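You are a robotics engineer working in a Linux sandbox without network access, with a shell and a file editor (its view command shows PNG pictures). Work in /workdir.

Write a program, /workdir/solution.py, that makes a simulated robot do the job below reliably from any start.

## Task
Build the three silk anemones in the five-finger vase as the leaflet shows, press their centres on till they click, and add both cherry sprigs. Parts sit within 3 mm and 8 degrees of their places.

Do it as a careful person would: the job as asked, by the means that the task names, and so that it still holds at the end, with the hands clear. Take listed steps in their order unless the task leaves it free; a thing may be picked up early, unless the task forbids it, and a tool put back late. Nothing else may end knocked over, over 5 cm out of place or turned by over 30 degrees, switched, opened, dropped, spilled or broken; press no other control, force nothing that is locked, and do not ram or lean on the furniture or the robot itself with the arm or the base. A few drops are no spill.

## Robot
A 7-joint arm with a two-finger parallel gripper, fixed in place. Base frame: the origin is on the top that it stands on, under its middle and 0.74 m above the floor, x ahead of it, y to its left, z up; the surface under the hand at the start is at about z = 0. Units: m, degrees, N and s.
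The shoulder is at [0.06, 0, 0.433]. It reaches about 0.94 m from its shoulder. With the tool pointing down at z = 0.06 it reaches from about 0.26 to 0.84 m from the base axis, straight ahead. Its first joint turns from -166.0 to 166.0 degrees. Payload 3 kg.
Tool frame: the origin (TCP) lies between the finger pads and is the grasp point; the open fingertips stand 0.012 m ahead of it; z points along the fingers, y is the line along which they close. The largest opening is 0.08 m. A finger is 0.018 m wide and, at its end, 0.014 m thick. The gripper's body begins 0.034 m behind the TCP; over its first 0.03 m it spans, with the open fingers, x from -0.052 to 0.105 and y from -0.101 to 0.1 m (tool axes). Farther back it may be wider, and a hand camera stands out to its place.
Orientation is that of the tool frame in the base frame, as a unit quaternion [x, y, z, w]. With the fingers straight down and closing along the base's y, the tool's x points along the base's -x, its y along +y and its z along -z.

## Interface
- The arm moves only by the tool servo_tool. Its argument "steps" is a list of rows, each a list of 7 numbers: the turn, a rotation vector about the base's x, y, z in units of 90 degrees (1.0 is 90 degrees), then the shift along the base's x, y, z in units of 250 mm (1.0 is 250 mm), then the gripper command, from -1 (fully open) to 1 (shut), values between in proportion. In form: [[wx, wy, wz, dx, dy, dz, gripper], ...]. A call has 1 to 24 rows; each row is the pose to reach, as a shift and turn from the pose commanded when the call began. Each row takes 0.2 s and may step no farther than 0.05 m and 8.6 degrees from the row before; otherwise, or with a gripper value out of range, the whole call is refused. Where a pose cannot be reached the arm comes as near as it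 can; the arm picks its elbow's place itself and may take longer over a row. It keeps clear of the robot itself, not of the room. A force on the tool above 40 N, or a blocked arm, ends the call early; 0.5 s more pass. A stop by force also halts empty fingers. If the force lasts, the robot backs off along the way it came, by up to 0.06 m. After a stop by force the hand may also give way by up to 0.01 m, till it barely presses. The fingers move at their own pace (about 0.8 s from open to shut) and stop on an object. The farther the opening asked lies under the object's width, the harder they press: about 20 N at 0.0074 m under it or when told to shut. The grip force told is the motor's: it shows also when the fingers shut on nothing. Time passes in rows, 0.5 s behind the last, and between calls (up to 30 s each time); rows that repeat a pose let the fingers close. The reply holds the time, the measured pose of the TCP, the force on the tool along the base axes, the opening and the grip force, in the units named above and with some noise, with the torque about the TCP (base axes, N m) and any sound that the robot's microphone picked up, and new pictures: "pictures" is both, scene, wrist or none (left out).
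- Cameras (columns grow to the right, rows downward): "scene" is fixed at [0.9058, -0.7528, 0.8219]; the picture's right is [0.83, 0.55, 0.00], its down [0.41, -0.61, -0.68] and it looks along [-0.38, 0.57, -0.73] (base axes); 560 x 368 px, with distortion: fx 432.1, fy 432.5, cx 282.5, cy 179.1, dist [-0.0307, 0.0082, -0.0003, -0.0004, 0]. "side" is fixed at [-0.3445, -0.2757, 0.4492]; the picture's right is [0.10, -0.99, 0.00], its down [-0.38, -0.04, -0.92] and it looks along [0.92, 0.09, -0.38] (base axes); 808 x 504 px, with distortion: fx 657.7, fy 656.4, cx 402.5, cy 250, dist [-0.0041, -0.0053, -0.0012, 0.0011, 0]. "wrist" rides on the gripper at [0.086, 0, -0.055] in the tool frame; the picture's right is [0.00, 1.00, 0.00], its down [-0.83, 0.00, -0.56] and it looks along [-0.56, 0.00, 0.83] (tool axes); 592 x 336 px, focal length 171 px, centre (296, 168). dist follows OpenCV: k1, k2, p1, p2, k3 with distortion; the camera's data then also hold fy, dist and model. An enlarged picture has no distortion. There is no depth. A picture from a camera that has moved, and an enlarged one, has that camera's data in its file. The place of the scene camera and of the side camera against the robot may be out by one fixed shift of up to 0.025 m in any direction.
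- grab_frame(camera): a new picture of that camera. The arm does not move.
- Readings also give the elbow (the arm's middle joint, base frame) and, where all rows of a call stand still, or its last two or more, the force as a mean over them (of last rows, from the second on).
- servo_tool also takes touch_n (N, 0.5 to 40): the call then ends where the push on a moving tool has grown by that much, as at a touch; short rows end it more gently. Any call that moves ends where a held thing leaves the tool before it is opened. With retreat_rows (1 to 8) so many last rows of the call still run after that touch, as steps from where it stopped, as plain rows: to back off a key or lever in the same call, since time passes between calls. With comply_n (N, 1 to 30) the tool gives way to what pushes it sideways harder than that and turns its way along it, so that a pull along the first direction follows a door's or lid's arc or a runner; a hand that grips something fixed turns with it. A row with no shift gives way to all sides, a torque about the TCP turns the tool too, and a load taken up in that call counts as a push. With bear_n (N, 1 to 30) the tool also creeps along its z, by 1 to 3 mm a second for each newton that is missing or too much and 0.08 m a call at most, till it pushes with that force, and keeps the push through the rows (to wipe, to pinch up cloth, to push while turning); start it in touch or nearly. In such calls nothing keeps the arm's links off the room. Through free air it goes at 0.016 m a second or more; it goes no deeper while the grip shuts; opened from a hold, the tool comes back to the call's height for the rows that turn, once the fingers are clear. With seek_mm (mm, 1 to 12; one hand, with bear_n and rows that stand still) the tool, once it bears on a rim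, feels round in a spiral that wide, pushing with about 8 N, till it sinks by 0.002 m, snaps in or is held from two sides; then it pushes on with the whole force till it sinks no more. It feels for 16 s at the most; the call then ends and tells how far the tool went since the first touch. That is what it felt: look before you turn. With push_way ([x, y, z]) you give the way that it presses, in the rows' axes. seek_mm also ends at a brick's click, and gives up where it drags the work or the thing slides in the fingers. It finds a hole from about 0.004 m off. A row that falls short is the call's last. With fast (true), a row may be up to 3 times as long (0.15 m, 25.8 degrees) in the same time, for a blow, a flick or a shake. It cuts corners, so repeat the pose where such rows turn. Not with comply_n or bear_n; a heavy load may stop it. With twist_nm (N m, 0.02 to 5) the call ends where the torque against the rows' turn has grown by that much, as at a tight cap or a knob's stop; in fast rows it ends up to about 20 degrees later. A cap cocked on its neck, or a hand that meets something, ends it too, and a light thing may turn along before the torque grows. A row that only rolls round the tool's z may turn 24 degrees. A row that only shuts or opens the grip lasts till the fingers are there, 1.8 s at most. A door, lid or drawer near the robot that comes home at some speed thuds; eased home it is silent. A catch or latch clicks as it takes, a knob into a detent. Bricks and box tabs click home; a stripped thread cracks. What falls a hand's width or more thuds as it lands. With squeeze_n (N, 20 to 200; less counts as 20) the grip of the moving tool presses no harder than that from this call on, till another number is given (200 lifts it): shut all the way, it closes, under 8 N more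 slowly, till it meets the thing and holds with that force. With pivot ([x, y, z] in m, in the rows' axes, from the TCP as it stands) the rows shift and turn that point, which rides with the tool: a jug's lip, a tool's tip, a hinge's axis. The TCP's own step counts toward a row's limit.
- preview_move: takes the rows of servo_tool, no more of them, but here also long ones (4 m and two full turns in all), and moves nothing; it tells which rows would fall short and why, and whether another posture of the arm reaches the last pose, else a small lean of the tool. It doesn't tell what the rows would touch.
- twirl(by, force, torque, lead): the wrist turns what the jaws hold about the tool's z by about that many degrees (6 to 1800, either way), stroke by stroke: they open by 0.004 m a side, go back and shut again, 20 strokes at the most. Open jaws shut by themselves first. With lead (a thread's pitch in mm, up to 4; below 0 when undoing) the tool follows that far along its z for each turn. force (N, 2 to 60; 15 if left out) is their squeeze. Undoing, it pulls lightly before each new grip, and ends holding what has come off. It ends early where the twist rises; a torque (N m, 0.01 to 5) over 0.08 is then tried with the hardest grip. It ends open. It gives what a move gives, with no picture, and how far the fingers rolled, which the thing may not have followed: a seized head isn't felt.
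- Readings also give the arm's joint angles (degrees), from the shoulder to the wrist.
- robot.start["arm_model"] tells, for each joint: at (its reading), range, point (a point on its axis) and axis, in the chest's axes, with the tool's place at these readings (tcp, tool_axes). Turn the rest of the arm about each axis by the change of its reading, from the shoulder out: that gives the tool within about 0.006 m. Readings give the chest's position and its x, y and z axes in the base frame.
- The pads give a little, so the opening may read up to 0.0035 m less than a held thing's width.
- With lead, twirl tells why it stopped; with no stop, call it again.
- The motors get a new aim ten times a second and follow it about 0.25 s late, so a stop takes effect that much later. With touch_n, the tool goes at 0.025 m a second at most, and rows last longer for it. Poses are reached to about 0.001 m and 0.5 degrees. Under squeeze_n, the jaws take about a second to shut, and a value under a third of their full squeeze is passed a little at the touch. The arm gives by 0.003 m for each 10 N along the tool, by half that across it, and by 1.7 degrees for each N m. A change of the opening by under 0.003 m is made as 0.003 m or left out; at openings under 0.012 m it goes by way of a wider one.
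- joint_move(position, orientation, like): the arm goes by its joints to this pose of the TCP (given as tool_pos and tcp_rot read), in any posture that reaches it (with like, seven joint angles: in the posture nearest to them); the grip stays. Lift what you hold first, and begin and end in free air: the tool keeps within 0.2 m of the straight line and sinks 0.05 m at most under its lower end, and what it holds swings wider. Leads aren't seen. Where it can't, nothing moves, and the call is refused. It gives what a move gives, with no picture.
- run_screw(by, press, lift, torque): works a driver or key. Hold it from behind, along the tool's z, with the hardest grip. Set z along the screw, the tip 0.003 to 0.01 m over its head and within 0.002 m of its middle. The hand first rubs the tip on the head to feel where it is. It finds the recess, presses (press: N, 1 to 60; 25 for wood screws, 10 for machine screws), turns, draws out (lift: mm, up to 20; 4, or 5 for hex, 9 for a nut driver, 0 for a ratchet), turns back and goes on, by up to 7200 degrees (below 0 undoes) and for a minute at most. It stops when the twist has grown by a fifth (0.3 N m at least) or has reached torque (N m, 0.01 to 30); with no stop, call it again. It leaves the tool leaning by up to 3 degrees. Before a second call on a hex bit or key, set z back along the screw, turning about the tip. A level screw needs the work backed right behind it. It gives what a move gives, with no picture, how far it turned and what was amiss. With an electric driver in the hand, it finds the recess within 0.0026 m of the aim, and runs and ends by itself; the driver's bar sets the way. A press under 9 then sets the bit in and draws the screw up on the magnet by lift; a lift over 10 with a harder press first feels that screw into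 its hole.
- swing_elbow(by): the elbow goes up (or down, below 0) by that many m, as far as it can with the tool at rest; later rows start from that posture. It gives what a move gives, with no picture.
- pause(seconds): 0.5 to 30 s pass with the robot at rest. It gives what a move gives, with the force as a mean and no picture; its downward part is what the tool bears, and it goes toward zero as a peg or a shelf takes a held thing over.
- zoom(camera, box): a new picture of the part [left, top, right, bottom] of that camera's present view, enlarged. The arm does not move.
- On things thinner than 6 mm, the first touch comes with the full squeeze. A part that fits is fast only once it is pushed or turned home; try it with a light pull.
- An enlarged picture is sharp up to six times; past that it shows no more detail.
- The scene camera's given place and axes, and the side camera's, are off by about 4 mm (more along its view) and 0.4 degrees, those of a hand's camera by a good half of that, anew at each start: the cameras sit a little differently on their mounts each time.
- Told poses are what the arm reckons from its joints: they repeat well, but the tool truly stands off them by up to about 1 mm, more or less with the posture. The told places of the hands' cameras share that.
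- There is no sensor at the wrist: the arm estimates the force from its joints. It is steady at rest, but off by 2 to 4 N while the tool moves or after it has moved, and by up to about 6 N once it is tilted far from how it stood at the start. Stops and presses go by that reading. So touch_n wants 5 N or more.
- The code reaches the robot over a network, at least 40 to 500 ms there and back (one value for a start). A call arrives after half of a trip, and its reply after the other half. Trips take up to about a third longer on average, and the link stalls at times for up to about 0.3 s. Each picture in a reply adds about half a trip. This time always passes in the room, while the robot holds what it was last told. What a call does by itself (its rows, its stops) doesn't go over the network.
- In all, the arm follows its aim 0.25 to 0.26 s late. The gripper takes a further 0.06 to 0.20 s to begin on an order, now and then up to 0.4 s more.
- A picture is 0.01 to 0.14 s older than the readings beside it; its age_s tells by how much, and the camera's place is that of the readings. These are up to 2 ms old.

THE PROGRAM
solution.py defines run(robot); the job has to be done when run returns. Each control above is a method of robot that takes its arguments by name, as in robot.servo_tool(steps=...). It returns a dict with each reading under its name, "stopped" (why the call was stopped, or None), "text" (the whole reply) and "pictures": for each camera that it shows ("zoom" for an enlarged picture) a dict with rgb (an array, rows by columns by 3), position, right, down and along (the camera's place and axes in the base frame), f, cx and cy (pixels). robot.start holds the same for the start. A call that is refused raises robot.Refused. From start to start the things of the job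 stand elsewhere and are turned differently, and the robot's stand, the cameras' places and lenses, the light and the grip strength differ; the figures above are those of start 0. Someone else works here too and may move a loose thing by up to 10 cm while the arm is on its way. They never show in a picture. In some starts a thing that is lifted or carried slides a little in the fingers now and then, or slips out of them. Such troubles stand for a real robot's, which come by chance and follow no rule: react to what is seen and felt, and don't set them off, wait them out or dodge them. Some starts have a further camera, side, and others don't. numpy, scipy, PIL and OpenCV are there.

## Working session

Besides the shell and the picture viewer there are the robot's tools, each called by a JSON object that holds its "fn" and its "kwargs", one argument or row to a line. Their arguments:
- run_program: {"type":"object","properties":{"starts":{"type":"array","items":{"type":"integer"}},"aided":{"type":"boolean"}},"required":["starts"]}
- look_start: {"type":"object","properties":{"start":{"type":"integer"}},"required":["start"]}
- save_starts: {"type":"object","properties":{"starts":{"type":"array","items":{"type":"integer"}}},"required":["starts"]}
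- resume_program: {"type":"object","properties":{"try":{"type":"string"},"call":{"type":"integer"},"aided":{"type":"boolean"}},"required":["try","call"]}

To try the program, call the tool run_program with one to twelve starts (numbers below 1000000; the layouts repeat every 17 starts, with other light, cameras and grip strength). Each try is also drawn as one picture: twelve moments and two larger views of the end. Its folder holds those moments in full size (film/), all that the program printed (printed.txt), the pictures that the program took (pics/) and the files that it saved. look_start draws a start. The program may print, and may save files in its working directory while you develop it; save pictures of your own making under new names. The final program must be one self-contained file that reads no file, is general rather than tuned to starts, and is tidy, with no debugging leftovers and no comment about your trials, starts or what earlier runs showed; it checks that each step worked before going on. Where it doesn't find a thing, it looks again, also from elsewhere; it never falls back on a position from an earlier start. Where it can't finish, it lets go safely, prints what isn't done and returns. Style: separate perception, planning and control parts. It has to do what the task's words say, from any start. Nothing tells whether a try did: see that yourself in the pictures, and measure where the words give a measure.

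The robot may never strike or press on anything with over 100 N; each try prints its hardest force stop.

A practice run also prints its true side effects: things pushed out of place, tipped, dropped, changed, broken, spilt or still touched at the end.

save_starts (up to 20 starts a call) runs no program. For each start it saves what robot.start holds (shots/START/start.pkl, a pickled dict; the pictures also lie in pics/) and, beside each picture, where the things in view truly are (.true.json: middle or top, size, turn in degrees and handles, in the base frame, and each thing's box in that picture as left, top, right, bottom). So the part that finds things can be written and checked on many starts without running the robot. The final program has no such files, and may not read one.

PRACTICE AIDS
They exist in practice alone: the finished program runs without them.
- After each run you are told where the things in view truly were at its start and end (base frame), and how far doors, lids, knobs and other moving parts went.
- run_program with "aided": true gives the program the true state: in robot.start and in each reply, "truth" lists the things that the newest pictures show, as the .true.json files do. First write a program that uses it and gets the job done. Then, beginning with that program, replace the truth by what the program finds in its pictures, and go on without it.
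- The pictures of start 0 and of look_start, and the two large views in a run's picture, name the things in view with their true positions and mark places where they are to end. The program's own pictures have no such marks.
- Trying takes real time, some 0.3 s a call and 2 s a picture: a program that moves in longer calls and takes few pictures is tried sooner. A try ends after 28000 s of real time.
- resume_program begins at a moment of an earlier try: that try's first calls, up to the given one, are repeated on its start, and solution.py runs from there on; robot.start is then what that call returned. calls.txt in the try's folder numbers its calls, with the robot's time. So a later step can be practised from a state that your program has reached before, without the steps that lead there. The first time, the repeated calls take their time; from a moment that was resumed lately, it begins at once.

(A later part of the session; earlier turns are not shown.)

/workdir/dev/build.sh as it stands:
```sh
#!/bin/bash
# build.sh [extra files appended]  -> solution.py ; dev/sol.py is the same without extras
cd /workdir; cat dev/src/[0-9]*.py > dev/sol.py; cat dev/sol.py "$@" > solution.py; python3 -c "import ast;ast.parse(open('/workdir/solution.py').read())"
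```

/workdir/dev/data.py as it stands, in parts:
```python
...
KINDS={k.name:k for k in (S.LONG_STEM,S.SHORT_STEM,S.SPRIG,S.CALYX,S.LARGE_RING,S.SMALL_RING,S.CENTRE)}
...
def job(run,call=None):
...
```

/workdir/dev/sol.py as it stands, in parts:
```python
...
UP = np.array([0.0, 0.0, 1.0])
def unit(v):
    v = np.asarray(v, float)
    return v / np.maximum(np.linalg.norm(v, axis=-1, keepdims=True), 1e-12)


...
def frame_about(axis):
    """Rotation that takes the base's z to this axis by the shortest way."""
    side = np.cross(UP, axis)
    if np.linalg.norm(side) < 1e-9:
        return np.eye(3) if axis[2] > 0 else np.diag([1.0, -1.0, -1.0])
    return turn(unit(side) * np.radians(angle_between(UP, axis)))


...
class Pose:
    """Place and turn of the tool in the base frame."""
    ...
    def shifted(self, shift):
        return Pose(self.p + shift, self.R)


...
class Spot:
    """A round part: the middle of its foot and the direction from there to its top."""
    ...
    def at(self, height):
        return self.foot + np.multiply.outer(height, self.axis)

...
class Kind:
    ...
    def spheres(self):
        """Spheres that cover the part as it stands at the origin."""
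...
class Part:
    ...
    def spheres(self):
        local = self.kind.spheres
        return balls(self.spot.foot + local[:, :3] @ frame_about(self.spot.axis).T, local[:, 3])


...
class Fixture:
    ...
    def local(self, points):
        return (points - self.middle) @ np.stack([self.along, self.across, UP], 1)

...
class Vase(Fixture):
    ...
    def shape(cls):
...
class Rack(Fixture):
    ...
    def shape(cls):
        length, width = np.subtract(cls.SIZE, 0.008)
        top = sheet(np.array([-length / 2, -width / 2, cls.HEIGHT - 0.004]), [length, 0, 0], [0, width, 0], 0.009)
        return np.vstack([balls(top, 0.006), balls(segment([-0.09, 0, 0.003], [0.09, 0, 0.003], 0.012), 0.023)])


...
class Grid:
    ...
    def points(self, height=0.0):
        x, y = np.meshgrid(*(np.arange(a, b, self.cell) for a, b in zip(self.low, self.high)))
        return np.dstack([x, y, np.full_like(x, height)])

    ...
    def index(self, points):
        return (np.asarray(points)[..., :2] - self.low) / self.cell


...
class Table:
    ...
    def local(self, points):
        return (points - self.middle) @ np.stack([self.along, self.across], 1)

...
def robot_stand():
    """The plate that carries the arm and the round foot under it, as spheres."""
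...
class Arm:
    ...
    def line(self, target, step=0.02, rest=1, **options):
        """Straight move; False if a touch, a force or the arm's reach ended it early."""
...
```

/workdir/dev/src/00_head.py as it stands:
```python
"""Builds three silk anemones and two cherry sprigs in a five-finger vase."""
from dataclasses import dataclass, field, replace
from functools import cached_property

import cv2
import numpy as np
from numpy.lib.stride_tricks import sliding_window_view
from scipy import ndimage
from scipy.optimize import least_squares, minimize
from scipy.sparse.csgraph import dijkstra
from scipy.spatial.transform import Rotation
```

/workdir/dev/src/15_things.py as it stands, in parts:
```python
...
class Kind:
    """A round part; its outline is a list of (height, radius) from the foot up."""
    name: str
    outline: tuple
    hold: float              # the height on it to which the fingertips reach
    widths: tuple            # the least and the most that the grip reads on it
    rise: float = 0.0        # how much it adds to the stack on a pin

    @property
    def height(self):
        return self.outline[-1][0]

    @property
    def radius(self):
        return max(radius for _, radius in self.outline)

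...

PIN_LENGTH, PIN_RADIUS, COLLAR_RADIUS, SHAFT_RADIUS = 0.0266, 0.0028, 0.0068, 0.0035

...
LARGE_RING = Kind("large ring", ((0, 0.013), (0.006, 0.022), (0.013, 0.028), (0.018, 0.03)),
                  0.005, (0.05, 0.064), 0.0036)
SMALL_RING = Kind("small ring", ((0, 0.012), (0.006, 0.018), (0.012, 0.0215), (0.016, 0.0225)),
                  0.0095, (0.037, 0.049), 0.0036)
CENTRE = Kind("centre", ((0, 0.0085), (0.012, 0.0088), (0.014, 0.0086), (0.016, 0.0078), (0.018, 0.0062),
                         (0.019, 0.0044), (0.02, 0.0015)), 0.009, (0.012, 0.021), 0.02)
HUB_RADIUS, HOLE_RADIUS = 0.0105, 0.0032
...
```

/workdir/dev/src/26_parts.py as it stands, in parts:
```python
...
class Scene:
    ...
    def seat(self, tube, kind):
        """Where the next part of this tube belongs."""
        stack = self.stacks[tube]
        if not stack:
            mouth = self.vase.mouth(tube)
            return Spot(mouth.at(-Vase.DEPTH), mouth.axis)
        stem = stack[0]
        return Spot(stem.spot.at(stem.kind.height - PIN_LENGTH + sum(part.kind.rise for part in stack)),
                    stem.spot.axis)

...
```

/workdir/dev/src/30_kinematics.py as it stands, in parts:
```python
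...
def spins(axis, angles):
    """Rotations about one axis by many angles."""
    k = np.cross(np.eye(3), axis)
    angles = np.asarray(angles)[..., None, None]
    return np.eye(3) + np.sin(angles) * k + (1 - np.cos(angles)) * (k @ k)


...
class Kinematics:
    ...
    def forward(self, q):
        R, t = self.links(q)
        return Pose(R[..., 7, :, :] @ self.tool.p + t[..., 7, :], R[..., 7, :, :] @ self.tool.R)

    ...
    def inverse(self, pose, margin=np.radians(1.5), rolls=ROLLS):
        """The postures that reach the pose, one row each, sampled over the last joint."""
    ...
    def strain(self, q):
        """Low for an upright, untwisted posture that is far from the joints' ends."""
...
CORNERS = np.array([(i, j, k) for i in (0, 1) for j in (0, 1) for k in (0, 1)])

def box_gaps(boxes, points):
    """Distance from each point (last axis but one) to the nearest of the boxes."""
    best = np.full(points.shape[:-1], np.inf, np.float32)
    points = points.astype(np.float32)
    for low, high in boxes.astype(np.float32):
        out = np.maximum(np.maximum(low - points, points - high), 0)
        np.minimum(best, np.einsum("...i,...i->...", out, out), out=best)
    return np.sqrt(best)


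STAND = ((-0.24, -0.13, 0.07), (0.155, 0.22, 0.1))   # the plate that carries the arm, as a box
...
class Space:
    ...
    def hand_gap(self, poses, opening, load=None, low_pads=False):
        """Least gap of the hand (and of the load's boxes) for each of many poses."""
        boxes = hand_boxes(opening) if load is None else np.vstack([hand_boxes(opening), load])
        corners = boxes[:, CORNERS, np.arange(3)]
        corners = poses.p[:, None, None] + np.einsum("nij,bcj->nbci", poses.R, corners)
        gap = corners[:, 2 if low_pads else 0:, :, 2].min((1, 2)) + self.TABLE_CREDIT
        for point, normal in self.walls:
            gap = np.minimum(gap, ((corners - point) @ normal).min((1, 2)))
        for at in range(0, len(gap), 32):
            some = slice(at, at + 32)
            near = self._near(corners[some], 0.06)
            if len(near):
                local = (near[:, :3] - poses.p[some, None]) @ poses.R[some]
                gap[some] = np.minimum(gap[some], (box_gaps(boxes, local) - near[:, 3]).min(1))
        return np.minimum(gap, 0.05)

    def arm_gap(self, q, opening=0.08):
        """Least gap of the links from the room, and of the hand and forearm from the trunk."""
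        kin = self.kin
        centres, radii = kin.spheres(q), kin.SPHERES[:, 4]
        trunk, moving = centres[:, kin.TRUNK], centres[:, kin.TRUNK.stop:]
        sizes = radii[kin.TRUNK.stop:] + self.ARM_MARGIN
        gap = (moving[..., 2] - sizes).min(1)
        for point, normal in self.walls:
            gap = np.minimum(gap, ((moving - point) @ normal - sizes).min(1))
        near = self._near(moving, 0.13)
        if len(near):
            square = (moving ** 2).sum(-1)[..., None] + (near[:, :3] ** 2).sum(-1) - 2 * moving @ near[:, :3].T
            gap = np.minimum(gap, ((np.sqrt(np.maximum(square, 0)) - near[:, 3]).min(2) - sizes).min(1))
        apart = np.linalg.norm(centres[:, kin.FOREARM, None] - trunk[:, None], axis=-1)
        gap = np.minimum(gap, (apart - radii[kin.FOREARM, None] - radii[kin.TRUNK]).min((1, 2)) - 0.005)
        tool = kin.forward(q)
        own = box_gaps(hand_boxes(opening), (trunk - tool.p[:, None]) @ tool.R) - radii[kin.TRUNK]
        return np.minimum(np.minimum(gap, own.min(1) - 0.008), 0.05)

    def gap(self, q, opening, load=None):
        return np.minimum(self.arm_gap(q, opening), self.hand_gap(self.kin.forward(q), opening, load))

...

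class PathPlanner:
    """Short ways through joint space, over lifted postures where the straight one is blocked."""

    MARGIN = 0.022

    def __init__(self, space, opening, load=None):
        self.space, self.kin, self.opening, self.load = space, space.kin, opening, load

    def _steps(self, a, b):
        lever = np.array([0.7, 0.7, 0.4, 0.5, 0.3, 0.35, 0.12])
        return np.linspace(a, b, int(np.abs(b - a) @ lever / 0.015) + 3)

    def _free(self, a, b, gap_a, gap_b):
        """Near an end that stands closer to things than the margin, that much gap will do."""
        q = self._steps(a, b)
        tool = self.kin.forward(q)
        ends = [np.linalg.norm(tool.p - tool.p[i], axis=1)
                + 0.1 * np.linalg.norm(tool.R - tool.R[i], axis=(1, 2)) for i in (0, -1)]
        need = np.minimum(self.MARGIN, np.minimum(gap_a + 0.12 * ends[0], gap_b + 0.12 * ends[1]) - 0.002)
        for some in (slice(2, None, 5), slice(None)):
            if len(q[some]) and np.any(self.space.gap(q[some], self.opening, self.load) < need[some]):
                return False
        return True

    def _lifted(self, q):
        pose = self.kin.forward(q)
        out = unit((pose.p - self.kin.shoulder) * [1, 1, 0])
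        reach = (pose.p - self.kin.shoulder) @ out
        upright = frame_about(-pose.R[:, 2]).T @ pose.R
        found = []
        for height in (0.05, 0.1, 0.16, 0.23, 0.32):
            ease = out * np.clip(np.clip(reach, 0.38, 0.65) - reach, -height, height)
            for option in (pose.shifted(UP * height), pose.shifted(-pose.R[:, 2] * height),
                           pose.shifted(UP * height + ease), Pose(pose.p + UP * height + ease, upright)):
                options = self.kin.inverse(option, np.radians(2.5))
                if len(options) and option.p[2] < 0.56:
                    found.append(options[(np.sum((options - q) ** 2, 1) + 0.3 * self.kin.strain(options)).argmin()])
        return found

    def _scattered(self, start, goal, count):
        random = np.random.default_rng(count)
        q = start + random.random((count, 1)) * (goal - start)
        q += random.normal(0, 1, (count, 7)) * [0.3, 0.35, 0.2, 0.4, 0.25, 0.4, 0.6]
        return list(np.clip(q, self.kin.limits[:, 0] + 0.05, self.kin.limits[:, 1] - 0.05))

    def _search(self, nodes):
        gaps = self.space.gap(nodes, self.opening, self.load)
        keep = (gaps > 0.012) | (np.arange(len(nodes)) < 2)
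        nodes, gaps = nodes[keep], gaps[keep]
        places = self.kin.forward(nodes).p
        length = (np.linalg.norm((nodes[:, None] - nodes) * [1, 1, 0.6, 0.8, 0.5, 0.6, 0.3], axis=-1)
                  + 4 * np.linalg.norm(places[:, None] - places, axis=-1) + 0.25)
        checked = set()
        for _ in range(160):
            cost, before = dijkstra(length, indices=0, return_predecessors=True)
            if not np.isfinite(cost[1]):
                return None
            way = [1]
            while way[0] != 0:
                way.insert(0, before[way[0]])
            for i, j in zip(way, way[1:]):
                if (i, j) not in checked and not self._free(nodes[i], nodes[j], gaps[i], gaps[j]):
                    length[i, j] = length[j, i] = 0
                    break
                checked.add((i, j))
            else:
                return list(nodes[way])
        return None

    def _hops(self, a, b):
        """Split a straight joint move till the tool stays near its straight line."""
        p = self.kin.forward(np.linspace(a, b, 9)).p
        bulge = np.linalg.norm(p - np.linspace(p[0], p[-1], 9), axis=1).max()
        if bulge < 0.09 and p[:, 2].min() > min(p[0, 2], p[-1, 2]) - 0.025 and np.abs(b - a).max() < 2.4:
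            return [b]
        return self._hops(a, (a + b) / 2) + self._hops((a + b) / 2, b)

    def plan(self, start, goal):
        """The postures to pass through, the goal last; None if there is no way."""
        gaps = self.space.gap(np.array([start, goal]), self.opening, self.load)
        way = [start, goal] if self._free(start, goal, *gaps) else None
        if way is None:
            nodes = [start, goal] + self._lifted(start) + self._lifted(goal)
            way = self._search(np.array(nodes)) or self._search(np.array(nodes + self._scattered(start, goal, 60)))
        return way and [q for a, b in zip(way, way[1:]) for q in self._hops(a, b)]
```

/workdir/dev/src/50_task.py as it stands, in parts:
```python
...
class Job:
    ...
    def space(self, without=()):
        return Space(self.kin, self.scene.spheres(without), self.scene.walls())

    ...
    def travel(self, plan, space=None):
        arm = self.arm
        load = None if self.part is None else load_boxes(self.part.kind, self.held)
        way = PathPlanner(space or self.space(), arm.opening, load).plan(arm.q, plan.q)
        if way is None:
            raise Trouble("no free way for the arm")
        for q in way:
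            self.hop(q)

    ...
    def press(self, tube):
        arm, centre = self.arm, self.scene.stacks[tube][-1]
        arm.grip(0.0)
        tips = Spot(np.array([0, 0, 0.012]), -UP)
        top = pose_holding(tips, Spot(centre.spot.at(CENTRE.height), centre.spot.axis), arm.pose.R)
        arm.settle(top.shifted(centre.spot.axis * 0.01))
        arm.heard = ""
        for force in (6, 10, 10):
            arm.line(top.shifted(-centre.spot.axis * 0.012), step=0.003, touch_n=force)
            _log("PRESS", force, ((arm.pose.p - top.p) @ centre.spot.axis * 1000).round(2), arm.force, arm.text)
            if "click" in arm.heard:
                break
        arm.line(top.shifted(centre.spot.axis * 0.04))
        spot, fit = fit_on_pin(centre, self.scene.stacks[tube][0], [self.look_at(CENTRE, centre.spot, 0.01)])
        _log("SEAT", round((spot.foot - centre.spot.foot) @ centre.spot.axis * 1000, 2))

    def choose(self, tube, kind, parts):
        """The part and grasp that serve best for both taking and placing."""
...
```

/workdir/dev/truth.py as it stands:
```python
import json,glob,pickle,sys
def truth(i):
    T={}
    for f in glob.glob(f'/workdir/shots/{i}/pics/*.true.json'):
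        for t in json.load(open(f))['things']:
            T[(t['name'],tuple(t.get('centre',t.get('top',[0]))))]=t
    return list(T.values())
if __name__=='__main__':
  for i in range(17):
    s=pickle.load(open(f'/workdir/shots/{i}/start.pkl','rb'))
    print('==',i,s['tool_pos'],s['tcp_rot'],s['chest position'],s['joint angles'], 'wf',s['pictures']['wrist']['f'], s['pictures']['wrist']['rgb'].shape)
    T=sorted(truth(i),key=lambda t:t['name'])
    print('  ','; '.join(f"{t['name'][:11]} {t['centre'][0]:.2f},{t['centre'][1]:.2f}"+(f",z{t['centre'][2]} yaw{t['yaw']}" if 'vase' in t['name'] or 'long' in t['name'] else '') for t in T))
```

```bash
cd /workdir; python3 - <<'E'
s=open('dev/src/30_kinematics.py').read()
old=s[s.index("class PathPlanner:"):]
new='''class PathPlanner:
    """A short way through joint space between two postures that keeps a margin from things."""

    LEVERS = np.array([0.7, 0.7, 0.4, 0.5, 0.3, 0.35, 0.12])   # the most that a radian moves the hand

    def __init__(self, space, opening, load, start, goal, margin):
        self.space, self.kin, self.opening, self.load, self.margin = space, space.kin, opening, load, margin
        self.ends = np.array([start, goal])
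        self.end_poses, self.end_gaps = self.kin.forward(self.ends), space.gap(self.ends, opening, load)

    def _clear(self, q):
        """Near an end that stands closer to things than the margin, that much gap will do."""
        tool, ends = self.kin.forward(q), self.end_poses
        apart = (np.linalg.norm(tool.p[:, None] - ends.p, axis=-1)
                 + 0.1 * np.linalg.norm(tool.R[:, None] - ends.R, axis=(2, 3)))
        need = np.minimum(self.margin, (self.end_gaps + 5 * self.margin * apart).min(1) - 0.002)
        return self.space.gap(q, self.opening, self.load) >= need

    def _steps(self, a, b):
        return np.linspace(a, b, int(np.abs(b - a) @ self.LEVERS / 0.015) + 3)

    def _free(self, a, b):
        q = self._steps(a, b)
        return self._clear(q[2::5]).all() and self._clear(q).all()

    def _lifted(self, q):
        pose = self.kin.forward(q)
        out = unit((pose.p - self.kin.shoulder) * [1, 1, 0])
        reach = (pose.p - self.kin.shoulder) @ out
        upright = frame_about(-pose.R[:, 2]).T @ pose.R
        found = []
        for height in (0.05, 0.1, 0.16, 0.23, 0.32):
            ease = out * np.clip(np.clip(reach, 0.38, 0.65) - reach, -height, height)
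            for option in (pose.shifted(UP * height), pose.shifted(-pose.R[:, 2] * height),
                           pose.shifted(UP * height + ease), Pose(pose.p + UP * height + ease, upright)):
                options = self.kin.inverse(option, np.radians(2.5))
                if len(options) and option.p[2] < 0.56:
                    found.append(options[(np.sum((options - q) ** 2, 1) + 0.3 * self.kin.strain(options)).argmin()])
        return found

    def _shortest(self, between):
        """The shortest free way from end to end over any of these postures."""
        between = np.reshape(between, (-1, 7))
        nodes = np.vstack([self.ends, between[self._clear(between)]]) if len(between) else self.ends
        places = self.kin.forward(nodes).p
        length = (np.linalg.norm((nodes[:, None] - nodes) * [1, 1, 0.6, 0.8, 0.5, 0.6, 0.3], axis=-1)
                  + 4 * np.linalg.norm(places[:, None] - places, axis=-1) + 0.25)
        checked = set()
        for _ in range(120):
            cost, before = dijkstra(length, indices=0, return_predecessors=True)
            if not np.isfinite(cost[1]):
                return None
            way = [1]
            while way[0] != 0:
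                way.insert(0, before[way[0]])
            for i, j in zip(way, way[1:]):
                if (i, j) not in checked and not self._free(nodes[i], nodes[j]):
                    length[i, j] = length[j, i] = 0
                    break
                checked.add((i, j))
            else:
                return list(nodes[way])
        return None

    def _grow(self, tree, target, most):
        """Grow a tree (a list of ways from its root) towards a posture; the new way, if any."""
        way = min(tree, key=lambda way: np.abs(way[-1] - target) @ self.LEVERS)
        q = self._steps(way[-1], target)[1:most]
        count = np.append(self._clear(q), False).argmin()
        if count:
            tree.append(way + [q[count - 1]])
        return tree[-1] if count else None

    def _explored(self):
        """A way found by growing random trees from both ends, then straightened."""
        random, trees = np.random.default_rng(0), [[[q]] for q in self.ends]
        for round_ in range(500):
            side = round_ % 2
            middle = self.ends[0] + random.random() * (self.ends[1] - self.ends[0])
            target = middle + random.normal([0, -0.3, 0, -0.3, 0, 0.3, 0], [0.5, 0.4, 0.3, 0.4, 0.3, 0.5, 0.9])
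            here = self._grow(trees[side], np.clip(target, *(self.kin.limits + [0.05, -0.05]).T), 12)
            there = here and self._grow(trees[1 - side], here[-1], None)
            if there and np.allclose(there[-1], here[-1]):
                way = there + here[-2::-1] if side else here + there[-2::-1]
                return self._shortest(way[1:-1]) or way
        return None

    def _hops(self, a, b):
        """Split a straight joint move till the tool stays near its straight line."""
        p = self.kin.forward(np.linspace(a, b, 9)).p
        bulge = np.linalg.norm(p - np.linspace(p[0], p[-1], 9), axis=1).max()
        if bulge < 4 * self.margin and p[:, 2].min() > min(p[0, 2], p[-1, 2]) - 0.025 and np.abs(b - a).max() < 2.4:
            return [b]
        return self._hops(a, (a + b) / 2) + self._hops((a + b) / 2, b)

    def plan(self):
        """The postures to pass through, the goal last; None if there is no way."""
        way = (self._shortest([]) or self._shortest(self._lifted(self.ends[0]) + self._lifted(self.ends[1]))
               or self._explored())
        return way and [q for a, b in zip(way, way[1:]) for q in self._hops(a, b)]


def find_way(space, opening, load, start, goal):
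    for margin in (0.022, 0.008):
        way = PathPlanner(space, opening, load, start, goal, margin).plan()
        if way:
            return way
    return None
'''
s=s.replace(old,new)
open('dev/src/30_kinematics.py','w').write(s)
s=open('dev/src/50_task.py').read()
s=s.replace("PathPlanner(space or self.space(), arm.opening, load).plan(arm.q, plan.q)","find_way(space or self.space(), arm.opening, load, arm.q, plan.q)")
s=s.replace('''if "click" in arm.heard:''','''if "snap" in arm.heard or "click" in arm.heard:''').replace(", arm.force, arm.text)",", arm.force)").replace("for force in (6, 10, 10):","for force in (12, 16, 20):")
open('dev/src/50_task.py','w').write(s)
s=open('dev/src/15_things.py').read()
s=s.replace("= 0.0266, 0.0028","= 0.0263, 0.0028")
s=s.replace("    rise: float = 0.0        # how much it adds to the stack on a pin\n","    rise: float = 0.0        # the height of its hub, on which the next part rests\n    play: float = 0.0        # how far it sits above the hub under it\n")
s=s.replace("(0.05, 0.064), 0.0036)","(0.05, 0.064), 0.0036, 0.0004)").replace("(0.037, 0.049), 0.0036)","(0.037, 0.049), 0.0036, 0.0003)").replace("(0.012, 0.021), 0.02)","(0.012, 0.021), 0.02, 0.001)")
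open('dev/src/15_things.py','w').write(s)
s=open('dev/src/26_parts.py').read()
s=s.replace('''        return Spot(stem.spot.at(stem.kind.height - PIN_LENGTH + sum(part.kind.rise for part in stack)),
                    stem.spot.axis)''','''        below = sum(part.kind.rise + part.kind.play for part in stack)
        return Spot(stem.spot.at(stem.kind.height - PIN_LENGTH + below + kind.play), stem.spot.axis)''')
open('dev/src/26_parts.py','w').write(s)
E
dev/build.sh dev/dbg.py; cd dev; cat > a.py <<'E'
from data import *
import time
np.set_printoptions(precision=3,suppress=True,linewidth=200)
j=job(13); s=j.scene
parts=[p for p in s.loose if p.kind is S.CENTRE]
part,plan=j.choose(2,S.CENTRE,parts)
t=time.time(); w=S.find_way(j.space(),0.033,None,j.arm.q,plan.q); print(time.time()-t)
for q in w: print(np.degrees(q).round(), j.kin.forward(q).p)
E
python3 a.py
```

```text
19.168048620224
[  21.    4.   -3.  149.  -24.   38. -167.] [0.449 0.103 0.218]
[  18.    6.   -0.  149.  -19.   32. -154.] [0.461 0.115 0.212]
[  14.    3.   -3.  150.  -15.   29. -150.] [0.48 0.08 0.23]
[  14.    5.   -4.  153.  -12.   29. -136.] [0.452 0.064 0.202]
[  13.    4.   -3.  153.  -12.   29. -134.] [0.456 0.061 0.207]
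[  11.   -0.   -3.  150.   -8.   26. -126.] [0.507 0.059 0.26 ]
[   6.    0.   -2.  155.   -6.   20. -126.] [0.486 0.026 0.238]
[   6.    1.   -2.  155.   -5.   19. -123.] [0.481 0.027 0.23 ]
[  10.   -4.   -6.  156.   -5.   16. -119.] [0.503 0.036 0.269]
[  12.   -6.   -3.  158.   -2.    8. -115.] [0.508 0.069 0.291]
[  11.   -1.   -6.  160.    1.    4. -118.] [0.492 0.041 0.247]
[  11.    1.   -5.  161.    1.    3. -114.] [0.484 0.043 0.232]
[  15.    5.   -4.  161.   -1.    4. -109.] [0.452 0.08  0.196]
[ 22.   4.  -4. 162.   3.   4. -96.] [0.44  0.124 0.203]
[ 24.   8.   2. 169.  -2.  -5. -62.] [0.365 0.153 0.16 ]
[ 25.  18.   3. 169.  -5.  -5. -67.] [0.315 0.146 0.108]
[ 25.  26.   1. 168.  -7.  -3. -79.] [0.268 0.117 0.067]
[ 21.  29.  -6. 168.  -3.  -0. -78.] [0.275 0.048 0.057]
[ 18.  26.  -5. 167.  -1.   6. -61.] [0.274 0.034 0.063]
[ 12.  33.  -4. 167.  -1.   6. -61.] [0.24  0.012 0.041]
[  8.  32.  -4. 169.   2.  -2. -50.] [0.254 0.001 0.047]
[  5.  31.   3. 169.   5.  -9. -52.] [0.286 0.033 0.052]
[ -1.  29.   3. 168.   3. -16. -52.] [0.337 0.011 0.069]
[ -2.  31.   3. 169.   5. -20. -44.] [0.326 0.001 0.066]
```

```bash
cd /workdir; python3 - <<'E'
s=open('dev/src/30_kinematics.py').read()
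s=s.replace('''                return self._shortest(way[1:-1]) or way
        return None
''','''                return self._straightened(way, random)
        return None

    def _straightened(self, way, random):
        for _ in range(80):
            i, j = np.sort(random.integers(0, len(way) - 1, 2))
            a, b = (way[k] + random.random() * (way[k + 1] - way[k]) for k in (i, j))
            if j > i and self._free(a, b):
                way = way[:i + 1] + [a, b] + way[j + 1:]
        kept = [0]
        while kept[-1] < len(way) - 1:
            kept.append(next((j for j in range(len(way) - 1, kept[-1] + 1, -1)
                              if self._free(way[kept[-1]], way[j])), kept[-1] + 1))
        return [way[k] for k in kept]
''')
s=s.replace('''        way = (self._shortest([]) or self._shortest(self._lifted(self.ends[0]) + self._lifted(self.ends[1]))
               or self._explored())
''','''        way = self._shortest([])
        if way is None:
            lifted = [q for end in self.ends for q in self._lifted(end) if self._free(end, q)]
            aside = [end + np.eye(7)[0] * swing for end in self.ends for swing in (-0.7, -0.35, 0.35, 0.7)]
            way = (self._shortest(lifted)
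                   or self._shortest(lifted + aside + [q for side in aside for q in self._lifted(side)[2::4]])
                   or self._explored())
''')
open('dev/src/30_kinematics.py','w').write(s)
E
dev/build.sh dev/dbg.py; cd dev; python3 a.py
```

```text
13.92136549949646
[   2.   -7.   -1.  155.  -14.   36. -113.] [ 0.45  -0.01   0.261]
[-21. -16.   1. 158.   0.  37. -40.] [ 0.418 -0.128  0.296]
[-19.  17.   1. 167.   6.  -4. -44.] [ 0.358 -0.107  0.116]
[ -2.  31.   3. 169.   5. -20. -44.] [0.326 0.001 0.066]
```

```bash
cd /workdir/dev; python3 -m cProfile -s tottime a.py | head -22 | cut -c1-140; python3 -c "
from data import *
j=job(13); print(len(j.scene.spheres()), len(S.robot_stand()), len(j.scene.leaflet.spheres()), len(j.scene.rack.spheres()), [(k,len(v.spheres)) for k,v in KINDS.items()])"
```

```text
16.154351949691772
[   2.   -7.   -1.  155.  -14.   36. -113.] [ 0.45  -0.01   0.261]
[-21. -16.   1. 158.   0.  37. -40.] [ 0.418 -0.128  0.296]
[-19.  17.   1. 167.   6.  -4. -44.] [ 0.358 -0.107  0.116]
[ -2.  31.   3. 169.   5. -20. -44.] [0.326 0.001 0.066]
         10815260 function calls (10797018 primitive calls) in 20.709 seconds

   Ordered by: internal time

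   ncalls  tottime  percall  cumtime  percall filename:lineno(function)
     3100    6.316    0.002    8.988    0.003 sol.py:1147(box_gaps)
    41506    2.633    0.000    2.633    0.000 {built-in method numpy._core._multiarray_umath.c_einsum}
     1589    1.889    0.001    4.496    0.003 sol.py:1202(arm_gap)
    96995    1.063    0.000    3.682    0.000 numeric.py:1556(cross)
   581975    0.920    0.000    1.448    0.000 numeric.py:1420(normalize_axis_tuple)
    77010    0.792    0.000    0.792    0.000 {method 'reduce' of 'numpy.ufunc' objects}
    61472    0.771    0.000    3.376    0.000 sol.py:1010(spins)
   290987    0.634    0.000    2.364    0.000 numeric.py:1482(moveaxis)
     1190    0.628    0.001    9.830    0.008 sol.py:1186(hand_gap)
     5480    0.384    0.000    2.854    0.001 sol.py:1069(links)
      856    0.356    0.000    3.738    0.004 sol.py:1088(inverse)
     3298    0.281    0.000    0.690    0.000 sol.py:1180(_near)
2904 302 668 141 [('long stem', 47), ('short stem', 43), ('sprig', 150), ('calyx', 57), ('large ring', 173), ('small ring', 134), ('centre', 60)]
```

```bash
cd /workdir; python3 - <<'E'
s=open('dev/src/30_kinematics.py').read()
s=s.replace("    k = np.cross(np.eye(3), axis)\n","    x, y, z = axis\n    k = np.array([[0, -z, y], [z, 0, -x], [-y, x, 0]])\n")
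old=s[s.index("def box_gaps"):s.index("STAND = ")]
new='''def box_gaps(boxes, points):
    """Distance from each point to the nearest of the boxes."""
    best = np.full(points.shape[:-1], np.inf, np.float32)
    coordinates = np.moveaxis(points, -1, 0).astype(np.float32, order="C")
    for box in boxes.astype(np.float32):
        np.minimum(best, sum((x - np.clip(x, low, high)) ** 2 for x, low, high in zip(coordinates, *box)), out=best)
    return np.sqrt(best)


'''
s=s.replace(old,new)
s=s.replace('''                gap[some] = np.minimum(gap[some], (box_gaps(boxes, local) - near[:, 3]).min(1))
''','''                gaps = box_gaps(bounds, local) - near[:, 3]
                close = gaps < 0.05
                gaps[close] = box_gaps(boxes, local[close]) - np.broadcast_to(near[:, 3], close.shape)[close]
                gap[some] = np.minimum(gap[some], gaps.min(1))
''').replace('''        corners = boxes[:, CORNERS, np.arange(3)]
        corners = poses.p[:, None, None] + np.einsum("nij,bcj->nbci", poses.R, corners)
''','''        bounds = np.array([(boxes[:, 0].min(0), boxes[:, 1].max(0))])
        corners = poses.p[:, None, None] + boxes[:, CORNERS, np.arange(3)] @ np.swapaxes(poses.R, 1, 2)[:, None]
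''').replace('''            square = (moving ** 2).sum(-1)[..., None] + (near[:, :3] ** 2).sum(-1) - 2 * moving @ near[:, :3].T
            gap = np.minimum(gap, ((np.sqrt(np.maximum(square, 0)) - near[:, 3]).min(2) - sizes).min(1))
''','''            apart = (cdist(moving.reshape(-1, 3), near[:, :3]) - near[:, 3]).min(1)
            gap = np.minimum(gap, (apart.reshape(len(q), -1) - sizes).min(1))
''').replace("return self._clear(q[2::5]).all() and self._clear(q).all()","return self._clear(q[2::6]).all() and self._clear(q).all()")
open('dev/src/30_kinematics.py','w').write(s)
s=open('dev/src/00_head.py').read()
s=s.replace("from scipy.spatial.transform","from scipy.spatial.distance import cdist\nfrom scipy.spatial.transform")
open('dev/src/00_head.py','w').write(s)
E
dev/build.sh dev/dbg.py; cd dev; python3 a.py
```

```text
5.340242147445679
[   2.   -7.   -1.  155.  -14.   36. -113.] [ 0.45  -0.01   0.261]
[-21. -16.   1. 158.   0.  37. -40.] [ 0.418 -0.128  0.296]
[-19.  17.   1. 167.   6.  -4. -44.] [ 0.358 -0.107  0.116]
[ -2.  31.   3. 169.   5. -20. -44.] [0.326 0.001 0.066]
```

{"fn": "run_program", "kwargs": {
  "starts": [3],
  "aided": true
}}

```text
start 3: the program ran to its end; ended at 178 s after 121 calls; force stops 0; side effects: fl calyx1 is still touched; picture: runs/014_start3/film.png
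truly, at the start (base frame, m): five-finger vase middle [0.451, -0.011, 0.04], turned 95.0 degrees; short flower stem middle [0.177, -0.204, 0.065], turned 20.0 degrees; calyx middle [0.298, -0.323, 0.005], turned -109.0 degrees; large petal ring middle [0.776, -0.167, 0.009], turned -113.0 degrees; small petal ring middle [0.55, -0.08, 0.008], turned 34.0 degrees; long flower stem middle [0.301, -0.159, 0.083], turned 20.0 degrees; calyx middle [0.349, -0.073, 0.005], turned 171.0 degrees; large petal ring middle [0.551, -0.211, 0.009], turned -157.0 degrees; small petal ring middle [0.424, -0.167, 0.008], turned 7.0 degrees; short flower stem middle [0.218, -0.189, 0.065], turned 20.0 degrees; calyx middle [0.207, -0.267, 0.005], turned -12.0 degrees; large petal ring middle [0.387, -0.312, 0.009], turned -149.0 degrees; small petal ring middle [0.637, -0.308, 0.008], turned -49.0 degrees; cherry blossom sprig middle [0.342, -0.144, 0.063], turned 20.0 degrees; cherry blossom sprig middle [0.259, -0.174, 0.063], turned 20.0 degrees; flower centre middle [0.326, 0.001, 0.01], turned -124.0 degrees
truly, at the end (base frame, m): five-finger vase middle [0.451, -0.011, 0.04], turned 95.0 degrees; short flower stem middle [0.442, 0.082, 0.106], turned 66.0 degrees; calyx middle [0.463, -0.129, 0.204], turned -99.0 degrees; large petal ring middle [0.776, -0.167, 0.009], turned -113.0 degrees; small petal ring middle [0.55, -0.08, 0.008], turned 34.0 degrees; long flower stem middle [0.451, -0.011, 0.126], turned 11.0 degrees; calyx middle [0.349, -0.073, 0.005], turned 171.0 degrees; large petal ring middle [0.551, -0.211, 0.009], turned -157.0 degrees; small petal ring middle [0.424, -0.167, 0.008], turned 7.0 degrees; short flower stem middle [0.46, -0.103, 0.106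], turned 143.0 degrees; calyx middle [0.207, -0.267, 0.005], turned -12.0 degrees; large petal ring middle [0.387, -0.312, 0.009], turned -149.0 degrees; small petal ring middle [0.637, -0.308, 0.008], turned -49.0 degrees; cherry blossom sprig middle [0.342, -0.143, 0.063], turned 20.0 degrees; cherry blossom sprig middle [0.259, -0.173, 0.063], turned 20.0 degrees; flower centre middle [0.326, 0.001, 0.01], turned -124.0 degrees
EXC e)
  File "solution.py", line 1842, in measure_entry
    raise Trouble("the vase isn't where it was")
<run_path>.Trouble: the vase isn't where it was
```

```bash
cd /workdir/runs/014_start3; grep '^\[' log.txt | sed -e 's/the force on the tool changed.*got/TOUCH/' | cut -c1-200 | grep -E 'SEAT|PRESS|DEPTH|!!|REFU|~' | tr '\n' ';' | cut -c1-3000; echo; tail -22 log.txt | cut -c1-200
```

```text
[47] DEPTH long stem 2 28.0 28.3 28.3;[64] REFUSED joint_move it found no way there; nothing moved {'position': [0.422, -0.268, 0.194], 'orientation': [-0.482, 0.853, -0.112, 0.167], 'like': [-68.294, 15.607, 38.374, 146.831, 80.556, 1.15;[74]    ~ stopped in row 7: TOUCH F [-0.6  0.9  0.8];[74] DEPTH short stem 0 16.2 28.3 28.2;[100] DEPTH short stem 4 28.4 28.3 28.3;[120] !! place Trouble the vase isn't where it was;

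         ~~~~~~~^^^^^^^^^^^^^^^
  File "solution.py", line 1928, in run
    Job(robot).run()
    ~~~~~~~~~~~~~~^^
  File "solution.py", line 1924, in run
    self.do_step(*step)
    ~~~~~~~~~~~~^^^^^^^
  File "solution.py", line 1970, in g
    try: r = f(self, *a, **k)
             ~^^^^^^^^^^^^^^^
  File "solution.py", line 1919, in do_step
    self.place(tube)
    ~~~~~~~~~~^^^^^^
  File "solution.py", line 1970, in g
    try: r = f(self, *a, **k)
             ~^^^^^^^^^^^^^^^
  File "solution.py", line 1856, in place
    entry = self.measure_entry(tube)
  File "solution.py", line 1842, in measure_entry
    raise Trouble("the vase isn't where it was")
<run_path>.Trouble: the vase isn't where it was
```

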